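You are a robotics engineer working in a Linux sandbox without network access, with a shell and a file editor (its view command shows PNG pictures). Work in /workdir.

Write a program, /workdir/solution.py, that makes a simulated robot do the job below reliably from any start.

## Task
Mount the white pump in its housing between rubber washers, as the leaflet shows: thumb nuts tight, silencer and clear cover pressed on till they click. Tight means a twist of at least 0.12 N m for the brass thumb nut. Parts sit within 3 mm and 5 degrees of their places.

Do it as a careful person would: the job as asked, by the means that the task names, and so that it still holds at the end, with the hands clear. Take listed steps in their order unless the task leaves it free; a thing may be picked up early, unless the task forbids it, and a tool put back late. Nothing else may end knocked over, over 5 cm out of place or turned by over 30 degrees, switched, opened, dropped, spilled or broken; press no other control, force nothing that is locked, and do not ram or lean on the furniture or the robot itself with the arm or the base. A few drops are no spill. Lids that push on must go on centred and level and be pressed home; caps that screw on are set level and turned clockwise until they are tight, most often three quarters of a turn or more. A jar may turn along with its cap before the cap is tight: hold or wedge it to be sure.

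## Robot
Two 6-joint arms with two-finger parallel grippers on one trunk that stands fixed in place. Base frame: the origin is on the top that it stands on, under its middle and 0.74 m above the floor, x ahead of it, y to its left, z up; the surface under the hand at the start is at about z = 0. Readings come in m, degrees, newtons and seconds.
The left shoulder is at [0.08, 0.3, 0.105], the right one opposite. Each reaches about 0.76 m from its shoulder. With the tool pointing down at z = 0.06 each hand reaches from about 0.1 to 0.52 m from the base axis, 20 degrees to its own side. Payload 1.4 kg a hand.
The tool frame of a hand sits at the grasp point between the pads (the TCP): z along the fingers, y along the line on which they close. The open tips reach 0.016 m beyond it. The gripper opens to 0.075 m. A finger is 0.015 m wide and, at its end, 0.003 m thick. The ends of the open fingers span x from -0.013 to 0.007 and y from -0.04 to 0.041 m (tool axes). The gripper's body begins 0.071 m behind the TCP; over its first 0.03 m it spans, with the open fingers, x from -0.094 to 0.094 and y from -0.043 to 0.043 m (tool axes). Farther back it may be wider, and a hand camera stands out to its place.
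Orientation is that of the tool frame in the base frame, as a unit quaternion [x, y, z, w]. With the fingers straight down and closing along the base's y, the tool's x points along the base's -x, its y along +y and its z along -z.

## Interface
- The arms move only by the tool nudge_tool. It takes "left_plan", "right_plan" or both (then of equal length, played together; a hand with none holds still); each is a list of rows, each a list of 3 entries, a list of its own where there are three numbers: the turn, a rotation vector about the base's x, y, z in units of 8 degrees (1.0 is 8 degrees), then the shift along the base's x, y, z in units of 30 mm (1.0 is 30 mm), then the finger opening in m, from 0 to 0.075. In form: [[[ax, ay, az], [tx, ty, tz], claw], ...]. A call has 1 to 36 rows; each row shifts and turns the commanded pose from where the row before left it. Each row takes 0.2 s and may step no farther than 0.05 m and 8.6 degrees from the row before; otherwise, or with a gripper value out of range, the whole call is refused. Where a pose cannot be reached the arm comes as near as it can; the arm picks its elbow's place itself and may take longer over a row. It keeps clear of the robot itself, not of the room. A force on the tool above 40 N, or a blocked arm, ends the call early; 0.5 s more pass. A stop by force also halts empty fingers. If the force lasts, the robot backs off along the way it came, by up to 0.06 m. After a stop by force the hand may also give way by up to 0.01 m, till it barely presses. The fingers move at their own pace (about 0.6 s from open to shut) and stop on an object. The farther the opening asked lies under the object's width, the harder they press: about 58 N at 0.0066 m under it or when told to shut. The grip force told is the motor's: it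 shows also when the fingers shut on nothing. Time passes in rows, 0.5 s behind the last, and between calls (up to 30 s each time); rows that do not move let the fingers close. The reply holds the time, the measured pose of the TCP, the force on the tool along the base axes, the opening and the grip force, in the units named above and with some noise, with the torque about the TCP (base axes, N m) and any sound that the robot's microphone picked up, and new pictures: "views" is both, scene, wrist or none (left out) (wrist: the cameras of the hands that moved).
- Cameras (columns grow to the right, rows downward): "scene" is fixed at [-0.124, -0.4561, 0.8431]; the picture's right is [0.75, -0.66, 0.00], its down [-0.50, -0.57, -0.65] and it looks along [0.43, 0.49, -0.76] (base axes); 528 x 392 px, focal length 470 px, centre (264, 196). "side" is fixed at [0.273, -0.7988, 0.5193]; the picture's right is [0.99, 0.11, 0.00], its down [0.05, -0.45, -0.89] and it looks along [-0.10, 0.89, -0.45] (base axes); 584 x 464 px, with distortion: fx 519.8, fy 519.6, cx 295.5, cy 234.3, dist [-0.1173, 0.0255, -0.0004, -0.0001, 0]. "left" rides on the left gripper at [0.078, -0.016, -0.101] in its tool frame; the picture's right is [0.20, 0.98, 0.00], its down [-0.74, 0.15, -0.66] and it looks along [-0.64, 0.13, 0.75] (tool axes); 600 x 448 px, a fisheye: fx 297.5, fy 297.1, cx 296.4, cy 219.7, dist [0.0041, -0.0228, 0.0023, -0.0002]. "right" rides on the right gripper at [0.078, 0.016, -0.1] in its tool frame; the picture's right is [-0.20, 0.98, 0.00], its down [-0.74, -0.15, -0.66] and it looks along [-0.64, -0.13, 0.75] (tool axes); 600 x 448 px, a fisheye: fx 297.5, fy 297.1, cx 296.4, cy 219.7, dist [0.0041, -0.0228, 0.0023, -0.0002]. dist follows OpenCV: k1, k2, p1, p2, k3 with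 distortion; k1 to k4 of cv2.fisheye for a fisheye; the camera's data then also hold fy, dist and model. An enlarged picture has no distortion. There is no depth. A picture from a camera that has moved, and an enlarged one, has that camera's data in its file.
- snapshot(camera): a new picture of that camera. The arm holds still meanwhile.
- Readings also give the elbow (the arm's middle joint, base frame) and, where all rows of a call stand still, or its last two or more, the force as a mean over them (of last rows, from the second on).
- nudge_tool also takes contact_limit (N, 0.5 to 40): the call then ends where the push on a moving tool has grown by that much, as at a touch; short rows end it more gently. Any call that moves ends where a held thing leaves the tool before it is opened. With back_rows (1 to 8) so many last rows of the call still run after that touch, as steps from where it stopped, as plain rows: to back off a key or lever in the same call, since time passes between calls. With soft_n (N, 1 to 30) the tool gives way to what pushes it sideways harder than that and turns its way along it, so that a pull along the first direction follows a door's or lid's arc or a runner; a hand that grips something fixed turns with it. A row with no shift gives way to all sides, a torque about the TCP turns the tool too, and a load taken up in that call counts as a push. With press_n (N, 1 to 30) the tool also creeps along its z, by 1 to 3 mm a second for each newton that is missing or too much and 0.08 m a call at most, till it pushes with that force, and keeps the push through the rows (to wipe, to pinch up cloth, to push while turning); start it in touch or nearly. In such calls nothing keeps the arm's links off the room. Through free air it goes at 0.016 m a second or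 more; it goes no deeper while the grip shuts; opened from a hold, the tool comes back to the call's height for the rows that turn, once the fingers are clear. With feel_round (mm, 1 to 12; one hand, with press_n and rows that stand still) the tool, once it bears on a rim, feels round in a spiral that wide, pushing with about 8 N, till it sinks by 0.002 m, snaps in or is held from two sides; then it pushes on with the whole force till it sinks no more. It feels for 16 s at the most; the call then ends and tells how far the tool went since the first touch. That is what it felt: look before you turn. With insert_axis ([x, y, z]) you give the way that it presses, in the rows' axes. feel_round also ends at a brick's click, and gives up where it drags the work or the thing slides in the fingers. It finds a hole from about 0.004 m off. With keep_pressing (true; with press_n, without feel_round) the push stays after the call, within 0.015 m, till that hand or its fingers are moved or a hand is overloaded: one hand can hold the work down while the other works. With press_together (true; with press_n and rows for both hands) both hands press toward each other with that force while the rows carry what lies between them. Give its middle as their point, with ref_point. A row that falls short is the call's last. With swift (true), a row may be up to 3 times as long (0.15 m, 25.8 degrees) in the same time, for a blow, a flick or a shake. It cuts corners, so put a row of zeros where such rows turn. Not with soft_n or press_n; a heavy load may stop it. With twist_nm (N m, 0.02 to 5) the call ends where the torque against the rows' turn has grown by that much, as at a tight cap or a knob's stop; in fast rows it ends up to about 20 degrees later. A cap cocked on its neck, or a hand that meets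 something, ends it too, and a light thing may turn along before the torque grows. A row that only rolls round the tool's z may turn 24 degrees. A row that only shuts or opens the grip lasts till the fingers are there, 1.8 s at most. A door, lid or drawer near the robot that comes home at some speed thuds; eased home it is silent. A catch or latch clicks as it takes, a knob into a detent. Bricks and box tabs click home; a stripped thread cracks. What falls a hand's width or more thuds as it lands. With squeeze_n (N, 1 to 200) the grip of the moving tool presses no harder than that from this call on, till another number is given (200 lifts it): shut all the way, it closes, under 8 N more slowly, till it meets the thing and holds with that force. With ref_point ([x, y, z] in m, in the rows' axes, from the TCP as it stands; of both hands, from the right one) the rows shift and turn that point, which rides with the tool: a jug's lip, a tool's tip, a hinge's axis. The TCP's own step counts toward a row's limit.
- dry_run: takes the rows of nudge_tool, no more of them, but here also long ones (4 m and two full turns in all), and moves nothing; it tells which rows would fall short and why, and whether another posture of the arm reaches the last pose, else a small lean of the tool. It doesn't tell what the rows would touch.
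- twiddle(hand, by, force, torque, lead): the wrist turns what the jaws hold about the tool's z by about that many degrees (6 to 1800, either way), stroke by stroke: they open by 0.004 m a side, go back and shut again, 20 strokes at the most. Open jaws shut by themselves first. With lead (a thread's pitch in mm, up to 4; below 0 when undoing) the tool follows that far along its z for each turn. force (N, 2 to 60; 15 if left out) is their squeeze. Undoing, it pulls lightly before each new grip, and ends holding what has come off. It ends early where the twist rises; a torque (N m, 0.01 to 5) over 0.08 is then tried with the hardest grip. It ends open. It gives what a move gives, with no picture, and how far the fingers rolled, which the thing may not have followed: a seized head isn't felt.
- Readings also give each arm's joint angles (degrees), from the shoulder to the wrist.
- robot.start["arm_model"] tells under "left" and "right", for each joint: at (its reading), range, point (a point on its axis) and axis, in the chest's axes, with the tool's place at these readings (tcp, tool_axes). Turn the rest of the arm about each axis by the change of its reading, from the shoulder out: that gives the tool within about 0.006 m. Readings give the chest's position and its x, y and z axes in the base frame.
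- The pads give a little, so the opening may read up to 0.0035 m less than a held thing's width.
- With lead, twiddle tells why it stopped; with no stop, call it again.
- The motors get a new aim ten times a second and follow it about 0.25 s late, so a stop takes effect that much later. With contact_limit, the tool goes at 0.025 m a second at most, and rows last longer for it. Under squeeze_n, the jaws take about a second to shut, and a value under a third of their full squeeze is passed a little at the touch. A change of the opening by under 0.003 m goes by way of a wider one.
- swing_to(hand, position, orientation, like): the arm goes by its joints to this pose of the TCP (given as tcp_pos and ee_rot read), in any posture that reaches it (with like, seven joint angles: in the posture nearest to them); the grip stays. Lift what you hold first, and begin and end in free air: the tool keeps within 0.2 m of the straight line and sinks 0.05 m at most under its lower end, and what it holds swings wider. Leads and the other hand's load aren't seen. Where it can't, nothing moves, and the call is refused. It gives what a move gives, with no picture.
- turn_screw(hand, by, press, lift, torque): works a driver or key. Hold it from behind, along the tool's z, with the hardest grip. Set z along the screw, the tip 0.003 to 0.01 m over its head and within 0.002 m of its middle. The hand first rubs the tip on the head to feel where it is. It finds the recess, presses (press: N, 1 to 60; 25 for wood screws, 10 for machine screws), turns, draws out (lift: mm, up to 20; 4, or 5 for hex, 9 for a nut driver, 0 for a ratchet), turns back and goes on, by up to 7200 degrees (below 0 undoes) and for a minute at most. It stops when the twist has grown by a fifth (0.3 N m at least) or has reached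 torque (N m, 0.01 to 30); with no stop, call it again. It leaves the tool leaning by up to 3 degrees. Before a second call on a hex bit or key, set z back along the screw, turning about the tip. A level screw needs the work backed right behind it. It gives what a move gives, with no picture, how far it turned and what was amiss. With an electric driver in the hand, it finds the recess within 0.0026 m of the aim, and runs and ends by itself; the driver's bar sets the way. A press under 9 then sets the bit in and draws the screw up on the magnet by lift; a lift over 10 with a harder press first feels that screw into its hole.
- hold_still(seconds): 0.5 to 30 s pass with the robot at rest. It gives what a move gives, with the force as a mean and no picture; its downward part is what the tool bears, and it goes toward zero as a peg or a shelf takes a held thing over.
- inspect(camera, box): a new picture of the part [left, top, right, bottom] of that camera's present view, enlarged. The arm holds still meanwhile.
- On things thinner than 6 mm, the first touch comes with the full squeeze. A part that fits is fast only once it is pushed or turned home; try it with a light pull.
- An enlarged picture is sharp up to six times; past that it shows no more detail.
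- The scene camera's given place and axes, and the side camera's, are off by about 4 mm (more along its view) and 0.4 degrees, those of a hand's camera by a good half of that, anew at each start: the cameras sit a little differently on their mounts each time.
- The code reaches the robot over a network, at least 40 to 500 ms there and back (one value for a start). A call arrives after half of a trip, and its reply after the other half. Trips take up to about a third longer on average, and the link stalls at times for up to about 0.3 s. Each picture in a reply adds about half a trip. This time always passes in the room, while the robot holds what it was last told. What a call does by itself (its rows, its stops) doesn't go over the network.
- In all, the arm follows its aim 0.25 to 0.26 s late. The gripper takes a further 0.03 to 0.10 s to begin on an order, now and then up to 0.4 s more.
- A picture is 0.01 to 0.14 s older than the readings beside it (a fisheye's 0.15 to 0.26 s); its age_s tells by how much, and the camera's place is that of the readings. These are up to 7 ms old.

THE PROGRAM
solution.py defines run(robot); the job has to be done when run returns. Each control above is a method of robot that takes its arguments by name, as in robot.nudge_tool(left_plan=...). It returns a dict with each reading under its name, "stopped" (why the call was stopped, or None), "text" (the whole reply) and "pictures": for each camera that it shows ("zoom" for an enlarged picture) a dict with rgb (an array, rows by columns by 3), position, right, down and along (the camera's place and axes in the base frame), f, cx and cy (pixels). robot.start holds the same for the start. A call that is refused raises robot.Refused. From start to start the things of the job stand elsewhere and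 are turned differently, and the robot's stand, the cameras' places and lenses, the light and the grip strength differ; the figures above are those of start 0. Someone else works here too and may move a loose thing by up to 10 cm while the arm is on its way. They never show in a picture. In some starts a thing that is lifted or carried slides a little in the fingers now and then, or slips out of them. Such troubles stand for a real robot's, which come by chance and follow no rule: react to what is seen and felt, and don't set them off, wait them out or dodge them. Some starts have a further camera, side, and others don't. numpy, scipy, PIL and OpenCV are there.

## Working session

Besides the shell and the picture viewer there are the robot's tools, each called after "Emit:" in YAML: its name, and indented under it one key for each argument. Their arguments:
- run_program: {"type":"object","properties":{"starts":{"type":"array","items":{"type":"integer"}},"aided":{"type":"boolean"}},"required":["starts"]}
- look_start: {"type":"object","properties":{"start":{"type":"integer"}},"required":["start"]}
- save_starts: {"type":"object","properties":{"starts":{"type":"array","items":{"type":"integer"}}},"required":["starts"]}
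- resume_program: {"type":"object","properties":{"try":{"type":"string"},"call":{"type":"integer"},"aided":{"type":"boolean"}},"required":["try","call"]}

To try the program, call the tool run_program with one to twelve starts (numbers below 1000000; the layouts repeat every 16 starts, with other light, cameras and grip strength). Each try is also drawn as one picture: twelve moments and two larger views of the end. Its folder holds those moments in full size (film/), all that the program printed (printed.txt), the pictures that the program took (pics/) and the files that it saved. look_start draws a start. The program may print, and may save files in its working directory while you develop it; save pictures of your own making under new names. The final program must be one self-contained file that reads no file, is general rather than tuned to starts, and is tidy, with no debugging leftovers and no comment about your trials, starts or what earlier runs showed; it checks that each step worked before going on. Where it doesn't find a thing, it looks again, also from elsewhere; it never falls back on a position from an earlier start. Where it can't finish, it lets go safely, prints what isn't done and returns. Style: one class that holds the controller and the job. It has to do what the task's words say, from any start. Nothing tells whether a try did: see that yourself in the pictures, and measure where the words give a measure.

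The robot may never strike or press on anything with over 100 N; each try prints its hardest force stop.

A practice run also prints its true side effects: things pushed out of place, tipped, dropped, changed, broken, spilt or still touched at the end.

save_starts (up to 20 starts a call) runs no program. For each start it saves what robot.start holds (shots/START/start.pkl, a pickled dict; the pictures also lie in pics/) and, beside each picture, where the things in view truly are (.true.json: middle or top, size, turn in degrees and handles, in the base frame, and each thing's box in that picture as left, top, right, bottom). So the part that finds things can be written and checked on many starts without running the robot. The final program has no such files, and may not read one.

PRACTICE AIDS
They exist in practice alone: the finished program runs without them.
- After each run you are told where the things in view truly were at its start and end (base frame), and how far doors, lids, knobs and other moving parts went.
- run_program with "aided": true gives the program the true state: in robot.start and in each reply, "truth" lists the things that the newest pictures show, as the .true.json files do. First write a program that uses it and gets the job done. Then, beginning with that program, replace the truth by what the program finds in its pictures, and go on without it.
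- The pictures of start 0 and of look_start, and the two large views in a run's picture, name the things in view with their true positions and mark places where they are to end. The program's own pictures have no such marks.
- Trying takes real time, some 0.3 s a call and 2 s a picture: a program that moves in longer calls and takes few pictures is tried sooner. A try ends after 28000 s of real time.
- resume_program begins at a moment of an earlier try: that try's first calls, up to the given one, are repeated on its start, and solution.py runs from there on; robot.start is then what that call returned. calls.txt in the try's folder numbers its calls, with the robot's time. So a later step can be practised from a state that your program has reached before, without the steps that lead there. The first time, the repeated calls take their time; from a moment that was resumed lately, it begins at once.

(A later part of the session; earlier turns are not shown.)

```bash
cd /workdir && ls && wc -l src/*.py && cat build.py && cat src/head.py && cat src/e_arm.py
```

```text
__pycache__
ba.py
build.py
devjob.py
devkit.py
dv.py
ed.py
fit0.py
kin.py
lg.sh
lib.py
mos.py
pics
rp.py
runs
shots
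slides.py
solution.py
src
src_ctx4
src_ctx5a
start0
t1.py
t10.py
t11.py
t12.py
t13.py
t14.py
t15.py
t2.py
t3.py
t4.py
t5.py
t6.py
t7.py
t8.py
t9.py
tmp
truth.py
x1.py
x2.py
x3.py
x4.py
x5.py
x6.py
x7.py
x8.py
x9.py
xlib.py
xnut.py
   85 src/a_geom.py
   60 src/b_models.py
  147 src/b_shapes.py
  151 src/c_vision.py
   61 src/d_find.py
  224 src/e_arm.py
  127 src/f_see.py
   70 src/g_find.py
  119 src/h_pick.py
   20 src/head.py
  207 src/i_job.py
 1271 total
"""build.py [final | devfile]: concatenates src/ into solution.py"""
import sys,glob
ORDER=['head','a_geom','b_models','b_shapes','c_vision','d_find','e_arm','f_see','g_find','h_pick','i_job']
def source():
    return ''.join(open(f).read() for n in ORDER for f in glob.glob(f'/workdir/src/{n}.py'))
if __name__=='__main__':
    s=source()
    if sys.argv[1]!='final':
        s+='\n'+open('/workdir/devkit.py').read()+'\n'+''.join(open(f).read() for f in sys.argv[1:])
    open('/workdir/solution.py','w').write(s)
"""Mounts the white pump in its housing: washers, pump, washers, thumb nuts, silencer, cover.

The arms' readings are some millimetres and degrees off, so all fine work is steered by the hand cameras: outlines
of the fingers, the housing and the parts are fitted to enlarged pictures, and a Kalman filter learns each arm's errors.
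"""
from functools import partial
from itertools import groupby, product
from types import SimpleNamespace

import cv2
import numpy as np
from numpy.linalg import inv, norm
from scipy.spatial.transform import Rotation

MM = 0.001
DEG = np.pi / 180
UP = np.array([0.0, 0.0, 1.0])
STILL = np.zeros(6)
EDGE_CONTRAST = 0.07
FROM_AFAR = (14, 12, 10, 8, 6, 4, 3, 2, 1.5, 1, 1)


# ---------------------------------------------------------------- the robot
TRAVEL_HEIGHT = 0.135
GEAR_PLAY = 0.12 * DEG
JOINT_MARGINS = np.radians([[2, 2, 42, 1.2, 5, 2], [2, 2, 2, 1.2, 5, 2]])
STROKE, NUT_SQUEEZE, NUT_TWIST = 115 * DEG, 45, 0.17
PINCH = MM * np.array([0.0, 0.0, 11.6])
TILTS = (0, 2, 4, 7, 10, 14, 18, 24, 30, -8, -16, -24, -32)
POLE = [(0, 0, 0.055, 0, 0.06), (0, 0, 0.025, 0, 1)]
FIXTURES = POLE + [(0.06, y, 0.04, 0, 0.17) for y in (-0.3, 0.3)]

# What the filter learns of an arm: per joint an offset, a sag, a gain and a gear play; then an offset of the tool,
# and a last small error that holds only near the posture in which it was seen.
ARM_ERRORS = np.r_[np.radians([2, 2, 2, 2, 2, 2]), np.radians([0, 3, 3, 3, 1, 0]), np.full(6, 0.006),
                   np.radians([0.08, 0.02, 0.02, 0.04, 0.04, 0.04]), np.full(3, 0.8 * MM), np.full(3, 0.3 * DEG),
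                   np.full(3, 1.0 * MM), np.full(3, 0.35 * DEG)]
USUAL_ERRORS = np.r_[np.zeros(6), np.radians([0, 2, 1, 0, 0, 0]), np.zeros(6), GEAR_PLAY, np.zeros(17)]


class Setback(Exception):
    """A step went wrong and may be begun again."""


class Unfinished(Exception):
    """The job cannot be carried on."""


class PumpJob:
    """The controller of both arms and the steps of the job."""

    def __init__(self, robot):
        self.robot = robot
        self.errors = np.r_[np.zeros(3), USUAL_ERRORS, USUAL_ERRORS]
        self.doubt = np.diag(np.r_[0.03, 0.03, 0.1, ARM_ERRORS, ARM_ERRORS] ** 2)
        self.arms = [self.make_arm(robot.start, hand, i) for i, hand in enumerate(("right", "left"))]
        self.loose, self.mounted, self.vacated = [], [], []
        self.missed, self.clicked = None, False
        self.note(robot.start)

    # ------------------------------------------------------------ readings and the arms' true poses
    @staticmethod
    def told_pose(reply, hand):
        return frame(reply[hand + "_tcp_pos"], Rotation.from_quat(reply[hand + "_ee_rot"]).as_matrix())

    def make_arm(self, start, hand, index):
        model, lens = start["arm_model"][hand], start["pictures"][hand]
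        chest = frame(start["chest position"], np.transpose(start["chest axes"]))
        used = norm(model["axis"], axis=1) > 0.5
        axes = np.array(model["axis"])[used] @ chest[:3, :3].T
        rest = np.radians(model["at"])[used]
        mount = inv(self.told_pose(start, hand)) @ camera_pose(lens)
        return SimpleNamespace(
            hand=hand, side=2 * index - 1, used=used, rest=rest, limits=np.radians(model["range"])[used].T,
            axes=axes / norm(axes, axis=1, keepdims=True), points=carry(chest, model["point"])[used],
            rest_pose=chest @ frame(model["tcp"], Rotation.from_matrix(np.transpose(model["tool_axes"])).as_matrix()),
            states=3 + len(ARM_ERRORS) * index + np.arange(len(ARM_ERRORS)), joints=rest, seen_at=rest,
            slack=np.zeros(6), strain=STILL, lens=lens, told_mount=mount, mount=mount, opening=0.075, held=None,
            parked=False, able=True)

    def note(self, reply):
        """Takes in the readings of a reply."""
        for arm in self.arms:
            arm.width = reply[arm.hand + "_grip_width"]
            joints = np.radians(reply[arm.hand + "_joint angles"])[arm.used]
            self.note_pose(arm, self.told_pose(reply, arm.hand), joints)
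        self.clicked |= any(sound in str(reply.get("heard")) for sound in ("snap", "click"))
        return reply

    @staticmethod
    def note_pose(arm, told, joints):
        for _ in range(2):
            pose, jacobian = forward(arm, joints)
            joints = joints + np.linalg.lstsq(jacobian, step_between(pose, told), rcond=1e-3)[0]
        arm.slack, arm.joints = np.clip(arm.slack + (joints - arm.joints) / GEAR_PLAY, -1, 1), joints

    @staticmethod
    def joint_errors(arm, joints, jacobian):
        """The matrix that takes an arm's first 24 error states to the errors of its joints."""
        return np.hstack([np.diag(cause) for cause in (np.ones(6), -jacobian[2], joints - arm.rest, -arm.slack)])

    @staticmethod
    def nearness(arm, joints):
        return np.exp(-(norm((joints - arm.seen_at) * [1, 1, 1, 1, 1, 0.5]) / 0.6) ** 2)

    def true_pose(self, arm, joints):
        errors = self.errors[arm.states]
        jacobian = forward(arm, joints)[1]
        pose = forward(arm, joints + self.joint_errors(arm, joints, jacobian) @ errors[:24])[0]
        return nudged(pose @ nudged(np.eye(4), errors[24:30]), errors[30:] * self.nearness(arm, joints)), jacobian

    def pose(self, arm):
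        return self.true_pose(arm, arm.joints)[0]

    def housing(self):
        return upright([*self.errors[:2], 0], self.errors[2])

    def solve(self, arm, goal, joints=None):
        """Joints that bring the tool to the goal, and what is left over; at a joint's limit the tool leans."""
        if joints is None:
            joints = arm.rest.copy()
            joints[0] += arm.axes[0, 2] * bearing(goal[:3, 3] - arm.points[0])
        low, high = arm.limits + JOINT_MARGINS * [[1], [-1]]
        weights = np.array([1, 1, 1, 0.03, 0.03, 0.03])
        for _ in range(25):
            pose, jacobian = self.true_pose(arm, joints)
            miss = step_between(pose, goal)
            free = np.ones(6)
            for _ in range(2):
                slopes = weights[:, None] * jacobian * free
                change = np.linalg.solve(slopes.T @ slopes + 1e-6 * np.eye(6), slopes.T @ (weights * miss))
                free = free * ~((joints <= low) & (change < 0) | (joints >= high) & (change > 0))
            joints = np.clip(joints + change / max(1, 2 * abs(change).max()), low, high)
            if abs(change).max() < 1e-4:
                break
        return joints, miss

    def reaches(self, arm, goal):
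        miss = self.solve(arm, goal)[1]
        return norm(miss[:3]) < 0.5 * MM and norm(miss[3:]) < 0.2 * DEG

    # ------------------------------------------------------------ moving
    @staticmethod
    def plan(arm, steps, openings=None):
        return {arm.hand + "_plan": [[list(step[3:] / (8 * DEG)), list(step[:3] / 0.03), float(opening)]
                                     for step, opening in zip(steps, openings or [arm.opening] * len(steps))]}

    def play(self, arm, steps, openings=None, **options):
        """Plays steps of the command and makes sure that a held part is still there; tells why they were stopped."""
        arm.parked = False
        stopped = self.note(self.robot.nudge_tool(**self.plan(arm, steps, openings), **options))["stopped"]
        if stopped and arm.held:
            self.note(self.robot.hold_still(seconds=1))
        if arm.held and not self.holds(arm, arm.held.kind):
            kind, arm.held, self.missed = arm.held.kind, None, self.pose(arm)[:3, 3]
            raise Setback(f"the {kind} slipped out of the fingers")
        return stopped

    @staticmethod
    def holds(arm, kind):
        return -4.5 * MM < arm.width - PARTS[kind].width < 1.5 * MM

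    def steps_along(self, arm, path, pace, turn_pace=8 * DEG):
        """Steps of the command that lead the joints along a path, ahead by what the gears' play will take."""
        poses, slack = [forward(arm, arm.joints)[0]], arm.slack
        gears = self.errors[arm.states[18:24]].clip(0, 0.3 * DEG)
        for before, joints in zip([arm.joints] + path, path):
            slack = np.clip(slack + 2 * (joints - before) / GEAR_PLAY, -1, 1)
            poses.append(forward(arm, joints + gears * (slack - arm.slack))[0])
        steps = []
        for step in map(step_between, poses, poses[1:]):
            count = int(np.ceil(max(norm(step[:3]) / pace, norm(step[3:]) / turn_pace, 1e-6)))
            steps += [step / count] * count
        return steps

    def drive(self, arm, path, pace=0.03):
        steps = self.steps_along(arm, path, pace) + [STILL]
        for first in range(0, len(steps), 36):
            stopped = self.play(arm, steps[first:first + 36])
            if stopped:
                raise Setback(stopped)

    def straight(self, arm, joints, goal):
        """The path of joints that takes the tool straight to a true pose."""
        start, path = self.true_pose(arm, joints)[0], []
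        step = step_between(start, goal)
        count = int(np.ceil(max(norm(step[:3]) / 0.025, norm(step[3:]) / (7 * DEG), 1e-6)))
        for share in np.arange(1, count + 1) / count:
            joints = self.solve(arm, nudged(start, share * step), joints)[0]
            path.append(joints)
        return path

    def line(self, arm, goal, pace):
        self.drive(arm, self.straight(arm, arm.joints, goal), pace)

    def lift(self, arm, height):
        self.line(arm, raised(self.pose(arm), height), 0.01)

    def settle(self, arm, goal, within=MM):
        """Moves to a pose in free air and corrects, ever more gently, until the readings agree with it."""
        for gain in (1, 0.7, 0.6):
            self.line(arm, nudged(self.pose(arm), gain * step_between(self.pose(arm), goal)), 0.015)
            miss = step_between(self.pose(arm), goal)
            if norm(miss[:3] * [1, 1, 0.45]) < within and norm(miss[3:]) < 1.2 * DEG:
                break

    def route(self, arm, goal):
        """The path up to a safe height, across by the joints, and straight down to the goal."""
        height = TRAVEL_HEIGHT + (PARTS[arm.held.kind].tips if arm.held else 0)
        path, start = [arm.joints], self.pose(arm)
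        if start[2, 3] < height - 0.01:
            path += self.straight(arm, arm.joints, at_height(start, height))
            path.append(path[-1])
        end = self.solve(arm, raised(goal, max(0, height - goal[2, 3])))[0]
        count = int(np.ceil(max(abs(end - path[-1]) / np.radians([4, 4, 4, 6, 6, 7])) + 1e-6))
        for joints in np.linspace(path[-1], end, count + 1)[1:]:
            pose = self.true_pose(arm, joints)[0]
            path.append(self.solve(arm, raised(pose, max(0, height - pose[2, 3])), joints)[0])
        if goal[2, 3] < height:
            path += [path[-1]] + self.straight(arm, path[-1], goal)
        return path[1:]

    def meets_robot(self, arm, goal):
        """Asks whether the arm would meet the robot itself on its way to a pose."""
        path = self.route(arm, goal)
        poses = [forward(arm, joints)[0] for joints in [arm.joints] + path[::-1][::1 + len(path) // 12][::-1]]
        steps = list(map(step_between, poses, poses[1:]))
        return "would meet" in self.robot.dry_run(**self.plan(arm, steps))["text"]

    def travel(self, arm, goal):
        for other in self.arms:
            if other is not arm and not other.parked:
                self.park(other)
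        self.drive(arm, self.route(arm, goal))

    def park(self, arm):
        yaw = 30 * DEG * arm.side
        place = arm.points[0] * [1, 1, 0] + 0.25 * heading(yaw) + 0.17 * UP
        self.drive(arm, self.route(arm, frame(place, tool_axes(yaw, 10 * DEG))))
        arm.parked = True

    def set_opening(self, arm, opening, rows=3, **options):
        arm.opening = opening
        self.play(arm, [STILL] * rows, **options)
```

```bash
cd /workdir && cat src/i_job.py
```

```text
    # ------------------------------------------------------------ mounting
    def tool_for(self, arm, place, height):
        """The tool's pose that puts the held part over a place (housing frame), leaning it only if need be."""
        target = self.housing() @ at_height(place, height)
        lean = self.solve(arm, target @ inv(arm.held.pose))[1][3:]
        return nudged(target, np.r_[0, 0, 0, -lean]) @ inv(arm.held.pose)

    def held_pose(self, arm):
        return inv(self.housing()) @ self.pose(arm) @ arm.held.pose

    def line_up(self, arm, place, height):
        """Steers the held part, by sight, to a height over its place."""
        within = 1.5 * MM if arm.held.kind == "cover" else 0.7 * MM
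        for attempt in range(7):
            picture = self.look_at_housing(arm)
            self.fit_held(arm, picture, spread([0.3 * MM, 0.3 * MM, 0.2 * MM], [0.2 * DEG, 0.3 * DEG, 0.5 * DEG]))
            if attempt and gap(self.held_pose(arm), place) < within * (1 + 0.15 * attempt):
                break
            self.settle(arm, self.tool_for(arm, place, height), within)

    def sink(self, arm, place, height):
        """Lowers the held part; what it falls short by stays in the soft arm as a push. Returns its height."""
        goal = self.tool_for(arm, place, height)
        self.line(arm, goal, 3 * MM)
        arm.strain = arm.strain + step_between(self.pose(arm), goal)
        return self.held_pose(arm)[2, 3]

    def ease(self, arm):
        steps, arm.strain = [-arm.strain / 3] * 3, STILL
        self.play(arm, steps)

    def let_go(self, arm):
        self.ease(arm)
        opening, arm.held = PARTS[arm.held.kind].opening, None
        self.set_opening(arm, opening)
        self.lift(arm, 0.035)

    def put_down(self, arm):
        """Sets the held part on a free spot of the table."""
        taken = self.obstacles() + [(x, y, 0.04, 0, 1) for x, y, _ in self.vacated]
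        near = [spot for spot in PATCHES if 0.2 < norm((spot - arm.points[0])[:2]) < 0.33 and 0.15 < spot[0] < 0.41]
        spot = max(near, key=lambda spot: min(0.09, clearance(spot[None], taken)) - 0.05 * abs(spot[1]))
        yaw = bearing(spot - arm.points[0]) - bearing(-inv(arm.held.pose)[:3, 0])
        place = inv(self.housing()) @ upright(spot, yaw)
        self.travel(arm, self.tool_for(arm, place, 0.015))
        self.sink(arm, place, -6 * MM)
        self.loose.append(SimpleNamespace(kind=arm.held.kind, pose=upright(spot, yaw), failed=[]))
        self.let_go(arm)

    def thread_on(self, arm, seat, place):
        """Lowers the held part until its guide has it; where it catches, it is lifted and lined up again."""
        for _ in range(5):
            self.line_up(arm, place, seat.entry + 3.5 * MM)
            if any(self.sink(arm, place, seat.entry - depth) < seat.entry - 4 * MM for depth in (0.01, 0.007)):
                return
            self.ease(arm)
            self.lift(arm, 8 * MM)
        self.put_down(arm)
        raise Setback(f"the {seat.kind} does not go on")

    def press_home(self, arm, seat, place):
        """Pushes ever harder until the part has clicked in or, if it is one that does not click, lies on its seat."""
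        snaps, floor = seat.kind in ("silencer", "cover"), seat.pose[2, 3]
        while not (self.clicked if snaps else self.held_pose(arm)[2, 3] < floor + 1.5 * MM):
            if arm.strain[2] < -0.04:
                break
            self.sink(arm, place, min(floor, self.held_pose(arm)[2, 3]) - (4 if snaps else 2) * MM)

    def height_seen(self, arm, seat, place):
        """How high over its seat a new picture shows a part; infinite where it shows none."""
        picture, pose = self.look_at_housing(arm), self.housing() @ place
        if seat.kind == "washer":
            camera = self.camera(arm)
            stud = pose[:3, 3] + 2.5 * MM * heading(bearing(camera[:3, 3] - pose[:3, 3]))
            covered, bare = (log_colour(picture, carry(inv(camera), stud + np.outer(heights, UP) * MM)).mean()
                             for heights in (np.linspace(2, 6, 9), np.linspace(12, 16, 9)))
            return 0.0 if bare - covered > 0.3 else np.inf
        prior = spread([0.6 * MM, 0.6 * MM, 3 * MM], 2 * DEG)
        found, score = self.fit_part(arm, picture, seat.kind, raised(pose, 2 * MM), prior)
        fits = score > 0.4 and gap(found, pose) < 3 * MM and lean_of(found) < 4 * DEG
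        return found[2, 3] - pose[2, 3] if fits else np.inf

    def confirm(self, arm, seat, place):
        """Makes sure that a part sits on its seat, looking from other sides too if need be."""
        point = carry(self.housing(), place[:3, 3])
        for swing in (None, 0, 45, -45):
            if swing is not None:
                pose = self.viewpoint(arm, point, bearing(point - arm.points[0]) + swing * DEG, 0.18)
                self.travel(arm, self.pose(arm) if pose is None else pose)
            if abs(self.height_seen(arm, seat, place)) < (7 if seat.kind == "nut" else 2.5) * MM:
                return
        raise Setback(f"the {seat.kind} is not seen on its seat")

    def mount(self, seat):
        arm = next((arm for arm in self.arms if arm.held), None) or self.fetch(seat)
        place = seat.pose @ upright(0, self.seat_turn(arm, arm.held.pose, seat)[1])
        arm.strain, self.clicked = STILL, False
        self.travel(arm, self.tool_for(arm, place, self.clear_height() + 0.014))
        self.thread_on(arm, seat, place)
        if seat.kind != "nut":
            self.press_home(arm, seat, place)
        self.let_go(arm)
        self.confirm(arm, seat, place)
        self.mounted.append(SimpleNamespace(kind=seat.kind, pose=place))

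    # ------------------------------------------------------------ tightening
    def swing_path(self, arm, seat, swings):
        """Joints that swing the hand about a nut's axis, leaning it only where they must."""
        pinch = carry(self.housing(), seat.pose[:3, 3]) + UP * (5 * MM + FINGER_TIP - PINCH[2])
        path, joints = [], None
        for swing in swings:
            axes = tool_axes(bearing(pinch - arm.points[0]) + swing, 0)
            for _ in range(2):
                joints, miss = self.solve(arm, frame(pinch - axes @ PINCH, axes), joints)
                axes = turn(-miss[3:]) @ axes
            path.append(joints)
        return path

    def stroke(self, arm, seat):
        """Swings the open hand back, grips the nut and turns it clockwise; tells why that was stopped."""
        ahead = bearing(carry(self.housing(), seat.pose[:3, 3]) - arm.points[0])
        swing = wrapped(bearing(-self.pose(arm)[:3, 0]) - ahead)
        back = self.swing_path(arm, seat, np.linspace(swing, STROKE, 2 + int(abs(STROKE - swing) / 0.42))[1:])
        self.play(arm, self.steps_along(arm, back, 0.03, 25 * DEG) + [STILL], swift=True)
        start = self.true_pose(arm, back[-1])[0]
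        if norm(step_between(self.pose(arm), start)[:3]) > 2 * MM:
            self.settle(arm, start, 1.5 * MM)
        forth = self.swing_path(arm, seat, np.linspace(STROKE, -STROKE, 11)[1:])
        steps = [STILL] + self.steps_along(arm, forth, 0.03, 25 * DEG)
        stopped = self.play(arm, steps + [STILL], [0] * len(steps) + [arm.opening], swift=True, twist_nm=NUT_TWIST,
                            squeeze_n=NUT_SQUEEZE)
        if stopped:
            self.set_opening(arm, arm.opening, 2)
        return stopped or ""

    def tighten(self, seat):
        """Turns a nut until it is seen down on its washer and has stood fast in two strokes running: its twist
        has ended one, and has ended the other too or has made the fingers slide off."""
        point = carry(self.housing(), seat.pose[:3, 3])
        arm = min((arm for arm in self.arms if arm.able), key=lambda arm: norm(point - arm.points[0]))
        arm.opening, last = PARTS["nut"].opening, ""
        for move, height in ((self.travel, 0.025), (self.settle, 0.013), (self.settle, 0)):
            move(arm, raised(self.true_pose(arm, self.swing_path(arm, seat, [STROKE])[0])[0], height))
            self.look_at_housing(arm)
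        for count in range(20):
            before, last = last, self.stroke(arm, seat)
            fast = "torque" in before + last and all("torque" in why or "left the tool" in why for why in (before, last))
            if (fast or count % 4 == 0) and abs(self.height_seen(arm, seat, seat.pose)) < 2 * MM and fast:
                self.lift(arm, 0.03)
                return
        raise Setback("the nut does not get tight")

    # ------------------------------------------------------------ the job
    def find_housing(self):
        if not self.search(np.array([0.3, 0, 0]), self.look_for_housing):
            raise Unfinished("the housing is not found")
        for arm in sorted(self.arms, key=lambda arm: arm.parked):
            self.calibrate_arm(arm)
        if not any(arm.able for arm in self.arms):
            raise Unfinished("the housing is not recognised from close by")

    def steps(self):
        """The steps of the job in the leaflet's order, each with its name."""
        steps = [(f"calibrate the {arm.hand} camera", partial(self.calibrate_camera, arm)) for arm in self.arms]
        steps += [("find the housing", self.find_housing),
                  ("find the parts", lambda: self.search(self.housing()[:3, 3], self.look_for_parts))]
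        for kind, group in groupby(SEATS, lambda seat: seat.kind):
            group = list(group)
            steps += [(f"mount a {kind}", partial(self.mount, seat)) for seat in group]
            steps += [("tighten a nut", partial(self.tighten, seat)) for seat in group if kind == "nut"]
        return steps

    @staticmethod
    def persevere(name, step):
        for _ in range(7):
            try:
                return step()
            except Setback as setback:
                print(f"{name}: {setback}")
        raise Unfinished(f"could not {name}")

    def withdraw(self):
        """Sets down what is still held and takes both hands clear."""
        for arm in sorted(self.arms, key=lambda arm: arm.parked):
            if arm.held:
                self.put_down(arm)
            if not arm.parked:
                self.park(arm)

    def run(self):
        steps = self.steps()
        try:
            while steps:
                self.persevere(*steps[0])
                steps.pop(0)
            print("The pump is mounted.")
        except (Unfinished, self.robot.Refused) as trouble:
            print(f"Stopped: {trouble}. Not done: {', '.join(name for name, _ in steps)}.")
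        try:
            self.persevere("take the hands clear", self.withdraw)
        except (Unfinished, self.robot.Refused) as trouble:
            print(f"Stopped: {trouble}.")


def run(robot):
    PumpJob(robot).run()
```

```bash
cd /workdir && cat src/h_pick.py src/g_find.py
```

```text
    # ------------------------------------------------------------ picking up
    def obstacles(self, besides=None):
        """Cylinders about the housing and all known parts but one."""
        fixed = [(0, 0, 65 * MM, 0, BOSS_TOP)] + STUD_BULK + [piece for seat in self.mounted for piece in bulk_of(seat)]
        fixed += [(x * MM, y * MM, 26 * MM, 0, 6 * MM) for x, y in product((-60, -20, 20, 60), repeat=2)]
        return ([(*carry(self.housing(), [x, y, 0])[:2], *rest) for x, y, *rest in fixed] + POLE
                + [piece for thing in self.loose if thing is not besides for piece in bulk_of(thing)])

    @staticmethod
    def grip_pose(thing, yaw, tilt):
        axes = tool_axes(yaw, tilt)
        height = PARTS[thing.kind].tips + FINGER_TIP - PINCH[2] + 5 * MM * abs(np.sin(tilt))
        return frame(thing.pose[:3, 3] + height * UP - axes @ PINCH, axes)

    def clear_height(self):
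        """The height that a part's foot must keep over the housing."""
        return max([STUD_TOP] + [seat.pose[2, 3] + PARTS[seat.kind].height for seat in self.mounted])

    def seat_turn(self, arm, hold, seat):
        """How a part, held so, is best turned about its seat's axis to be mounted: a cost, and the angle."""
        entry = self.housing() @ at_height(seat.pose, self.clear_height() + 4 * MM)
        straight = bearing(entry[:3, 3] - arm.points[0]) - bearing(-(entry @ inv(hold))[:3, 0])
        turns = np.radians([0, 120, 240]) if seat.kind == "pump" else straight + np.radians(np.arange(-105, 106, 15))
        for angle in sorted(turns, key=lambda angle: abs(wrapped(angle - straight))):
            if self.reaches(arm, entry @ upright(0, angle) @ inv(hold)):
                return abs(wrapped(angle - straight)) / DEG / 15, angle
        return np.inf, min(turns, key=lambda angle: abs(wrapped(angle - straight)))

    def grip_choices(self, thing):
        """Hands, yaws and tilts, each with a cost that grows with the stretch and near grips that have failed."""
        choices = []
        for arm, swing in product(self.arms, range(-105, 106, 15)):
            offset = (thing.pose[:3, 3] - arm.points[0])[:2]
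            yaw = bearing(offset) + swing * DEG
            cost = 10 * norm(offset) + abs(swing) / 15 + sum(15 * np.cos(yaw - other) ** 2 for other in thing.failed)
            choices += [(cost + abs(tilt), arm, yaw, tilt * DEG) for tilt in TILTS if arm.able and norm(offset) < 0.65]
        return sorted(choices, key=lambda choice: choice[0])

    def plan_grip(self, thing, seat):
        """The hand, yaw and tilt that best suit both the pick and the mounting."""
        obstacles, points = self.obstacles(thing), gripper_points(PARTS[thing.kind].opening)
        rim = edge_rows(thing.pose[:3, 3] + PARTS[thing.kind].width / 2 * heading(np.arange(6.0)), UP, UP)
        least, best, at_seat = np.inf, None, {}
        for cost, arm, yaw, tilt in self.grip_choices(thing):
            if cost >= least:
                break
            grip = self.grip_pose(thing, yaw, tilt)
            room = min(clearance(carry(raised(grip, lift), points), obstacles) for lift in (0, 0.02, 0.04))
            shown = unhidden(carry(raised(grip, 0.04), arm.mount[:3, 3]), rim.copy(), obstacles)[:, 10].mean()
            cost += 2 * max(0, 8 - room / MM) + 30 * (room < 2 * MM) + 20 * (1 - shown)
            key = (arm.hand, tilt, yaw if thing.kind == "pump" else 0)
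            if cost + at_seat.get(key, 0) < least and self.reaches(arm, raised(grip, 5 * MM)):
                if key not in at_seat:
                    at_seat[key] = self.seat_turn(arm, inv(grip) @ thing.pose, seat)[0]
                if cost + at_seat[key] < least and not self.too_close(arm, grip):
                    least, best = cost + at_seat[key], (arm, yaw, tilt)
        if best is None:
            raise Unfinished(f"no hand can take the {thing.kind} to its place")
        return best

    def too_close(self, arm, grip):
        """Whether a grip near the arm's own foot, or one a little nearer still, would meet the robot."""
        inward = (arm.points[0] - grip[:3, 3]) * [1, 1, 0]
        return norm(inward) < 0.23 and self.meets_robot(arm, frame(6 * MM * inward / norm(inward)) @ grip)

    def fetch(self, seat):
        """Picks up a part for a seat; returns the arm that holds it."""
        if self.missed is not None:
            self.search(self.missed, self.look_for_parts, most=4)
            self.missed = None
        if not (self.known(seat.kind) or self.search(
                self.housing()[:3, 3], lambda arm: self.look_for_parts(arm) or self.known(seat.kind))):
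            raise Unfinished(f"no {seat.kind} is found")
        thing = min(self.known(seat.kind), key=lambda thing: gap(thing.pose, self.housing()) + len(thing.failed))
        arm, yaw, tilt = self.plan_grip(thing, seat)
        thing.failed.append(yaw)
        self.pick(arm, thing, partial(self.grip_pose, thing, yaw, tilt))
        return arm

    def pick(self, arm, thing, grip):
        """Steers the fingers about a part, lifts it and measures how it sits in the hand."""
        shape = PARTS[thing.kind]
        arm.opening = shape.opening
        for move, height, search in ((self.travel, 0.025, 0.02), (partial(self.settle, within=2 * MM), 0.004, 0.003)):
            move(arm, raised(grip(), shape.height - shape.tips + height))
            if not self.measure(arm, thing, search):
                self.loose, self.missed = [other for other in self.loose if other is not thing], thing.pose[:3, 3]
                raise Setback(f"the {thing.kind} is not where it was")
        self.settle(arm, grip())
        if norm(step_between(self.pose(arm), grip())[:3] * [1, 1, 0.8]) > 3 * MM:
            raise Setback(f"the fingers do not get about the {thing.kind}")
        self.set_opening(arm, 0.0, 5, squeeze_n=shape.squeeze)
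        if not self.holds(arm, thing.kind):
            self.set_opening(arm, shape.opening)
            raise Setback(f"the fingers missed the {thing.kind}")
        arm.held = SimpleNamespace(kind=thing.kind, pose=inv(self.pose(arm)) @ thing.pose)
        arm.held.pose[1, 3] -= carry(arm.held.pose, UP * shape.tips)[1]
        self.loose = [other for other in self.loose if gap(other.pose, thing.pose) > 0.012]
        self.vacated.append(thing.pose[:3, 3])
        self.lift(arm, 0.03)
        middle = carry(self.pose(arm) @ arm.held.pose, UP * shape.height / 2)
        picture = self.zoom(arm, middle, 1.2 * shape.radius + 7 * MM)
        if not self.fit_held(arm, picture, spread([0.8 * MM, 0.5 * MM, 0.6 * MM], [0.7 * DEG, 1.5 * DEG, 2 * DEG])):
            self.put_down(arm)
            raise Setback(f"the {thing.kind} is not recognised in the hand")

    def fit_held(self, arm, picture, prior):
        """Measures how the part sits in the hand, given the prior in the tool's frame; tells whether it is seen."""
        tool = self.pose(arm)
        axes = np.kron(np.eye(2), tool[:3, :3])
        (pose, score), (slid, slid_score) = (
            self.fit_part(arm, picture, arm.held.kind, tool @ arm.held.pose, axes @ doubt @ axes.T, search)
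            for doubt, search in ((prior, 0), (spread([3 * MM, 0.5 * MM, 3 * MM], [DEG, 8 * DEG, 3 * DEG]), 5 * MM)))
        if slid_score > score + 0.1:
            pose, score = slid, slid_score
        if score > 0.3:
            arm.held.pose = inv(tool) @ pose
        return score > 0.3

    # ------------------------------------------------------------ searching
    def lookouts(self, arm):
        """Poses from which the hand's camera looks down on the table, each with the patches that it shows."""
        free = free_field(arm.lens, self.in_the_way(arm), 30)
        for reach, way, swing in product((0.17, 0.24, 0.31, 0.37), range(-80, 81, 20), range(-90, 91, 45)):
            place = arm.points[0] * [1, 1, 0] + reach * heading(way * DEG) + 0.16 * UP
            if place[0] < 0.41 and norm(place[:2]) > 0.17:
                pose = self.true_pose(arm, self.solve(arm, frame(place, tool_axes((way + swing) * DEG, 0)))[0])[0]
                yield arm, pose, in_sight(arm.lens, free, pose @ arm.mount, PATCHES, FIXTURES, 48 * DEG)[0]

    def search(self, near, look, most=24):
        """Takes the hands' cameras over the table, from a point outward, until look(arm) says that it is enough."""
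        worth = (0.12 + norm(PATCHES - near * [1, 1, 0], axis=1)) ** -3
        views = [view for arm in self.arms if arm.able for view in self.lookouts(arm)]
        for _ in range(min(most, len(views))):
            arm, pose, seen = views.pop(np.argmax([worth @ seen / (1 + arm.parked) for arm, _, seen in views]))
            worth[seen] *= 0.15
            arm.opening = 0.075
            self.travel(arm, pose)
            if look(arm):
                return True
        return False

    def look_for_housing(self, arm):
        picture, camera, blockers = self.snapshot(arm), self.camera(arm), self.in_the_way(arm)
        for place in likely_places(picture, free_field(picture, blockers, 6), camera, FIXTURES, "housing"):
            close = self.zoom(arm, place + 0.03 * UP, 0.15)
            starts = search_outline(edge_view(close, blockers, 3), housing_outline, camera, upright(place), 0.06,
                                    np.radians(np.arange(0, 90, 5)))
            starts = [start @ upright(0, quarter * np.pi / 2) for start in starts for quarter in range(4)]
            pose, score = best_fit(edge_view(close, blockers), housing_outline, camera, starts,
                                   spread(0.02, 5 * DEG), FROM_AFAR)
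            if score > 0.55:
                self.errors[:3] = *pose[:2, 3], bearing(pose[:3, 0])
                return True
        return False

    def known(self, kind):
        return [thing for thing in self.loose if thing.kind == kind]

    def lacking(self, kind):
        """How many parts of a kind are neither mounted nor found."""
        return sum(seat.kind == kind for seat in SEATS[len(self.mounted):]) - len(self.known(kind))

    def look_for_parts(self, arm):
        """Adds the parts that the hand's camera shows to the loose ones; tells whether all are found now."""
        picture = self.snapshot(arm)
        free, middle = free_field(picture, self.in_the_way(arm), 6), self.housing()[:2, 3]
        for kind in filter(self.lacking, PARTS):
            taken = self.obstacles() + FIXTURES + [(*middle, 0.07, 0, 0.06)]
            taken = [(x, y, radius + 3 * MM, bottom, top) for x, y, radius, bottom, top in taken]
            for place in likely_places(picture, free, self.camera(arm), taken, kind):
                thing = SimpleNamespace(kind=kind, pose=upright(place + (kind == "washer") * 4 * MM * UP), failed=[])
                if self.lacking(kind) and self.is_new(thing) and self.measure(arm, thing, 0.012) and self.is_new(thing):
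                    self.loose.append(thing)
        return not any(map(self.lacking, PARTS))

    def is_new(self, thing):
        return all(gap(thing.pose, other.pose) > 0.015 for other in self.loose)

    def measure(self, arm, thing, search):
        """Measures a loose part's place anew; tells whether it is there."""
        shape = PARTS[thing.kind]
        picture = self.zoom(arm, thing.pose[:3, 3] + UP * shape.height / 2, 1.2 * shape.radius + search + 4 * MM)
        prior = spread([2 * MM, 2 * MM, 3 * MM if search > 5 * MM else MM], [DEG, DEG, 3 * DEG])
        pose, score = self.fit_part(arm, picture, thing.kind, thing.pose, prior, search)
        if score > 0.4:
            thing.pose = pose
        return score > 0.4
```

```bash
cd /workdir && cat src/f_see.py src/d_find.py src/b_models.py
```

```text
    # ------------------------------------------------------------ seeing
    def camera(self, arm):
        return self.pose(arm) @ arm.mount

    def zoom(self, arm, point, radius):
        """An enlarged picture, by the hand's camera, of a ball about a point."""
        centre = carry(inv(self.camera(arm)), point)
        flat = centre[:2] / max(centre[2], 0.03)
        half = radius / max(centre[2], 0.03) * np.sqrt(1 + flat @ flat)
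        corners = pixels(arm.lens, np.array([[*(flat + half * np.array([u, v])), 1] for u in (-1, 1) for v in (-1, 1)]))
        size = np.array(arm.lens["rgb"].shape[1::-1])
        low = np.clip([corners[:2, 0].max(), corners[::2, 1].max()], 0, size - 60)
        high = np.clip([corners[2:, 0].min(), corners[1::2, 1].min()], low + 60, size)
        picture = self.robot.inspect(camera=arm.hand, box=[int(edge) for edge in (*low, *high)])["pictures"]["zoom"]
        self.note_pose(arm, camera_pose(picture) @ inv(arm.told_mount), arm.joints)
        return picture

    @staticmethod
    def in_the_way(arm, with_load=True):
        """What hides the scene from the hand's camera, as convex pieces in the camera's frame."""
        hulls = gripper_hulls(arm.width)
        if arm.held and with_load:
            hulls += hulls_of(arm.held.kind, arm.held.pose)[arm.held.kind == "cover":]
        return [carry(inv(arm.mount), hull) for hull in hulls]

    def snapshot(self, arm):
        return self.robot.snapshot(camera=arm.hand)["pictures"][arm.hand]

    def calibrate_camera(self, arm):
        """Finds how the camera sits on the hand from its pictures of the open fingers."""
        outline, tool = partial(finger_outline, opening=arm.width), inv(arm.told_mount)
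        shifts = shift_grid(9 * MM, 0.5 * MM)
        shift = shifts[scan_outline(edge_view(arm.lens, blur=2), outline, tool, shifts).argmax()]
        step = np.r_[tool[:3, :3].T @ shift, 0, 0, 0]
        for picture in (arm.lens, self.zoom(arm, self.pose(arm)[:3, 3], 0.062)):
            fit = fit_outline(edge_view(picture), outline, lambda step: tool @ nudged(np.eye(4), step),
                              spread(3 * MM, 0.3 * DEG), step, (4, 3, 2, 2, 1.5, 1, 1))
            step = fit.step
        if fit.score < 0.5:
            self.park(arm)
            arm.lens = self.snapshot(arm)
            raise Setback("the fingers are not recognised")
        arm.mount = inv(tool @ nudged(np.eye(4), step))

    def housing_slopes(self, arm):
        """Lets the filter's local error fade with the way gone, and tells how its states move the tool against
        the housing."""
        local, keep = arm.states[30:], self.nearness(arm, arm.joints)
        self.errors[local] *= keep
        self.doubt[local] *= keep
        self.doubt[:, local] *= keep
        self.doubt[local, local] += (1.1 - keep ** 2) * ARM_ERRORS[30:] ** 2
        arm.seen_at = arm.joints
        pose, jacobian = self.true_pose(arm, arm.joints)
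        slopes = np.zeros((6, len(self.errors)))
        slopes[:, arm.states] = np.hstack([jacobian @ self.joint_errors(arm, arm.joints, jacobian),
                                           np.kron(np.eye(2), pose[:3, :3]), np.eye(6)])
        slopes[:2, :2] = -np.eye(2)
        slopes[:, 2] = -np.r_[np.cross(UP, pose[:3, 3] - self.housing()[:3, 3]), UP]
        return slopes

    def fit_housing(self, arm, picture):
        """Corrects the filter by a picture of the housing; tells whether the housing was recognised."""
        outline = partial(housing_outline, bulk=[piece for thing in self.mounted for piece in bulk_of(thing)])
        view, slopes = edge_view(picture, self.in_the_way(arm)), self.housing_slopes(arm)
        pose, housing, prior = self.pose(arm), self.housing(), slopes @ self.doubt @ slopes.T

        def pose_of(step):
            return inv(nudged(pose, step) @ arm.mount) @ housing

        fit = fit_outline(view, outline, pose_of, 4 * prior, widths=(6, 4, 3, 2, 1.5, 1, 1))
        if fit.score < 0.45 or np.trace(prior[:3, :3]) > (8 * MM) ** 2:
            blurred, shifts = edge_view(picture, self.in_the_way(arm), 3), shift_grid(0.045, 1.5 * MM)
            scores = scan_outline(blurred, outline, pose_of(np.zeros(6)), shifts @ (pose @ arm.mount)[:3, :3])
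            fits = [fit_outline(view, outline, pose_of, 4 * prior + spread(3 * MM, DEG), np.r_[-shift, 0, 0, 0],
                                FROM_AFAR) for shift in shifts[peaks(shifts, scores, 5, 6 * MM)]]
            fit = max(fits + [fit], key=lambda fit: fit.score)
        if fit.score < 0.4:
            return False
        gain = self.doubt @ slopes.T @ inv(prior)
        self.errors += gain @ fit.step
        self.doubt -= gain @ (prior - inv(inv(prior) + fit.information)) @ gain.T
        self.errors[arm.states[30:]] += step_between(
            self.pose(arm), self.housing() @ inv(housing) @ nudged(pose, fit.step))
        return True

    def fit_part(self, arm, picture, kind, pose, prior, search=0.0):
        """Fits a part near a pose in the world, after a search so far around it. Returns its pose and its score,
        which is zero where the colour is not the part's."""
        shape, camera, blockers, starts = PARTS[kind], self.camera(arm), self.in_the_way(arm, with_load=False), [pose]
        if search:
            yaws = np.radians(np.arange(0, 120, 3)) if kind == "pump" and search > 6 * MM else [0]
            starts = search_outline(edge_view(picture, blockers, 2.5), shape.outline, camera, pose, search, yaws)
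        pose, score = best_fit(edge_view(picture, blockers), shape.outline, camera, starts, prior, FROM_AFAR[3:])
        top = 0.35 * shape.width * heading(np.arange(0, 6.2, 0.2)) + shape.height * UP
        red, _, blue = log_colour(picture, carry(inv(camera) @ pose, top))
        return pose, score * (shape.tint[0] < red - blue < shape.tint[1])

    def look_at_housing(self, arm):
        """Corrects the filter by a new picture of the housing, and returns the picture."""
        picture = self.zoom(arm, 0.7 * carry(self.housing(), 0.05 * UP) + 0.3 * self.pose(arm)[:3, 3], 0.085)
        if not self.fit_housing(arm, picture):
            raise Setback("the housing is not recognised")
        return picture

    def viewpoint(self, arm, point, yaw, distance):
        """The least tilted pose within reach from which the hand's camera has a point in its free field."""
        sight = arm.mount[:3, 3] + distance * np.array([-np.sin(20 * DEG), 0, np.cos(20 * DEG)])
        for tilt in np.radians(np.arange(0, 56, 8)):
            axes = tool_axes(yaw, tilt)
            pose = frame(point - axes @ sight, axes)
            pose[2, 3] = max(pose[2, 3], TRAVEL_HEIGHT + 0.01)
            if self.reaches(arm, pose):
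                return pose
        return None

    def calibrate_arm(self, arm):
        """Looks at the housing from several sides; an arm that cannot make it out is not used."""
        seen = 0
        for swing, distance in ((0, 0.26), (45, 0.22), (-45, 0.22), (0, 0.34)):
            middle = self.housing()[:3, 3] + 0.04 * UP
            pose = self.viewpoint(arm, middle, bearing(middle - arm.points[0]) + swing * DEG, distance)
            if pose is not None:
                self.travel(arm, pose)
                seen += self.fit_housing(arm, self.zoom(arm, middle, 0.11 if seen else 0.14))
        arm.able = seen >= 2


# ---------------------------------------------------------------- finding things by their colour
MAP_PITCH = 2 * MM
TABLE = np.stack(np.meshgrid(np.arange(0.02, 0.7, MAP_PITCH), np.arange(-0.7, 0.5, MAP_PITCH), 0.0), -1)[:, :, 0]
PATCHES = TABLE[40:-35:10, 35:-55:10].reshape(-1, 3)

# The spot that gives a thing away (for the cover, its knob): the colour feature that marks it, its least contrast,
# and in mm its height, its radius, the distance at which it has ended and that at which the bare table shows.
SPOTS = {"nut": ("warm", 0.2, 7, 9, 19, 19), "silencer": ("cold", 0.35, 8, 9, 19, 25),
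         "washer": ("black", 0.4, 12, 9, 19, 19), "cover": ("black", 0.3, 65, 13, 27, 100),
         "pump": ("grey", 0.4, 10, 17, 64, 64), "housing": ("black", 0.5, 25, 65, 150, 150)}


def in_sight(lens, free, camera, points, cylinders, steepness):
    """Which points a camera sees from near the vertical, clear of some cylinders, and their pixels."""
    eye, local = camera[:3, 3], carry(inv(camera), points)
    spots, length, drop = pixels(lens, local), norm(local, axis=1), eye[2] - points[:, 2]
    seen = (sample(free, spots) > 0.9) & (drop > length * np.cos(steepness)) & (local[:, 2] > 0.5 * length)
    behind = eye + (points - eye) * eye[2] / drop[:, None]
    seen[seen] = unhidden(eye, edge_rows(behind[seen], UP, UP), cylinders)[:, 10] > 0
    return seen, spots


def colour_features(colours, seen):
    """Features of colours, each measured against the table's own colour."""
    logs = np.log(colours + 6.0)
    warm, light = logs[..., 0] - logs[..., 2], logs.mean(-1)
    tone, dark = np.median(warm[seen]), np.median(light[seen]) - light
    return {"warm": np.minimum(warm - tone, 0.7), "cold": tone - warm,
            "black": np.maximum(dark, 0) * (abs(warm - tone / 2) < 0.5),
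            "grey": np.clip((tone - warm) / 0.2, 0, 1) * np.clip((1.3 - dark) / 0.4, 0, 1)}


def spot_means(feature, seen, radius):
    """A feature's mean over a round spot at each place; not a number where too little of the spot is seen."""
    share, total = (cv2.GaussianBlur(values.astype(np.float32), (0, 0), 0.45 * radius / MAP_PITCH)
                    for values in (seen, feature * seen))
    return total / np.where(share > 0.5, share, np.nan)


def around(values, distance):
    """For each place, a map's values at twelve places around it."""
    ways = np.rint(distance / MAP_PITCH * heading(np.radians(np.arange(0, 360, 30)))[:, :2]).astype(int)
    return np.array([np.roll(values, way, (0, 1)) for way in ways])


def likely_places(picture, free, camera, cylinders, kind):
    """The places on the table, best first, where a picture's colours suggest a thing of a kind."""
    feature, least, *sizes = SPOTS[kind]
    height, radius, ended, bare = MM * np.array(sizes)
    seen, spots = in_sight(picture, free, camera, TABLE.reshape(-1, 3) + height * UP, cylinders, 62 * DEG)
    seen, colours = seen.reshape(TABLE.shape[:2]), sample(picture["rgb"], spots).reshape(TABLE.shape)
    if not seen.any():
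        return []
    features = colour_features(colours, seen)
    spot, grey = spot_means(features[feature], seen, radius), around(spot_means(features["grey"], seen, radius), bare)
    others = np.sort(np.nan_to_num(around(spot, ended), nan=-9), axis=0)
    contrast = spot - others[-2]
    strong = (contrast > least) & (others[-5] > -9) & ((grey > 0.45).sum(0) <= 0.6 * (grey <= 0.45).sum(0))
    return TABLE[strong][peaks(TABLE[strong], contrast[strong], 8, ended)]


# ---------------------------------------------------------------- outlines
# An outline maps the eye's place in a thing's own frame to rows of: a point on an edge, the edge's direction,
# the outward direction, the polarity (+1 if it is brighter outside, -1 if darker, 0 if unknown) and a weight.
def edge_rows(points, along, outward, polarity=0, weight=1.0):
    rows = np.empty((len(points), 11))
    rows[:, :3], rows[:, 3:6], rows[:, 6:9], rows[:, 9], rows[:, 10] = points, along, outward, polarity, weight
    return rows


def segment(start, end, outward, count, polarity=0):
    start, end = np.array(start, float), np.array(end, float)
    return edge_rows(start + np.linspace(0.06, 0.94, count)[:, None] * (end - start), end - start, outward, polarity)


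def ring(eye, centre, radius, count, polarity=0, side=0):
    """A level circle; side is +1 for the half nearest to the eye and -1 for the far half."""
    outward = heading((np.arange(count) + 0.5) * 2 * np.pi / count)
    points = centre + radius * outward
    return edge_rows(points, np.cross(UP, outward), outward, polarity, side * ((eye - points) * outward).sum(1) >= 0)


def flanks(eye, foot, radius, height, count, polarity=0):
    """The two straight sides of an upright cylinder."""
    toward = (eye - foot)[:2]
    aside = np.arccos(min(1.0, radius / (norm(toward) + 1e-9)))
    sides = heading(np.arctan2(toward[1], toward[0]) + np.array([-aside, aside]))
    return np.vstack([segment(foot + radius * way, foot + radius * way + UP * height, way, count, polarity)
                      for way in sides])


def lathe(eye, profile, count, polarity=0):
    """Edges of a turned body whose profile of (radius, height) runs from its foot up, inward and down its bore."""
    profile = np.array(profile)
    outward = heading((np.arange(count) + 0.5) * 2 * np.pi / count)
    runs = np.diff(profile, axis=0)
    faces = [rise * outward - widening * UP for widening, rise in runs]
    rows = []
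    for i, (radius, height) in enumerate(profile[1:-1]):
        points = radius * outward + UP * height
        below, above = (((eye - points) * face).sum(1) > 0 for face in faces[i:i + 2])
        bore = runs[i + 1, 1] < 0
        rim = (below != above) & ~bore
        rows.append(edge_rows(points, np.cross(UP, outward), outward, polarity * rim,
                              np.where(rim, 1.0, (below | above) * (0.5 if bore else 0.25))))
        if abs(runs[i + 1, 0]) < 1e-9 and not bore:
            rows.append(flanks(eye, UP * height, radius, runs[i + 1, 1], count // 8, polarity))
    return np.vstack(rows)


def unhidden(eye, rows, cylinders):
    """Takes the weight off the rows that upright cylinders (x, y, radius, bottom, top) hide from the eye."""
    rays = eye - rows[:, :3]
    for x, y, radius, bottom, top in cylinders:
        low, high = (np.clip((z - rows[:, 2]) / rays[:, 2], 0, 1) for z in (bottom, top))
        offset = rows[:, :2] - [x, y]
        nearest = np.clip(-(offset * rays[:, :2]).sum(1) / ((rays[:, :2] ** 2).sum(1) + 1e-12), low, high)
        rows[:, 10] *= (high <= low + 1e-4) | (norm(offset + nearest[:, None] * rays[:, :2], axis=1) > radius)
    return rows
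```

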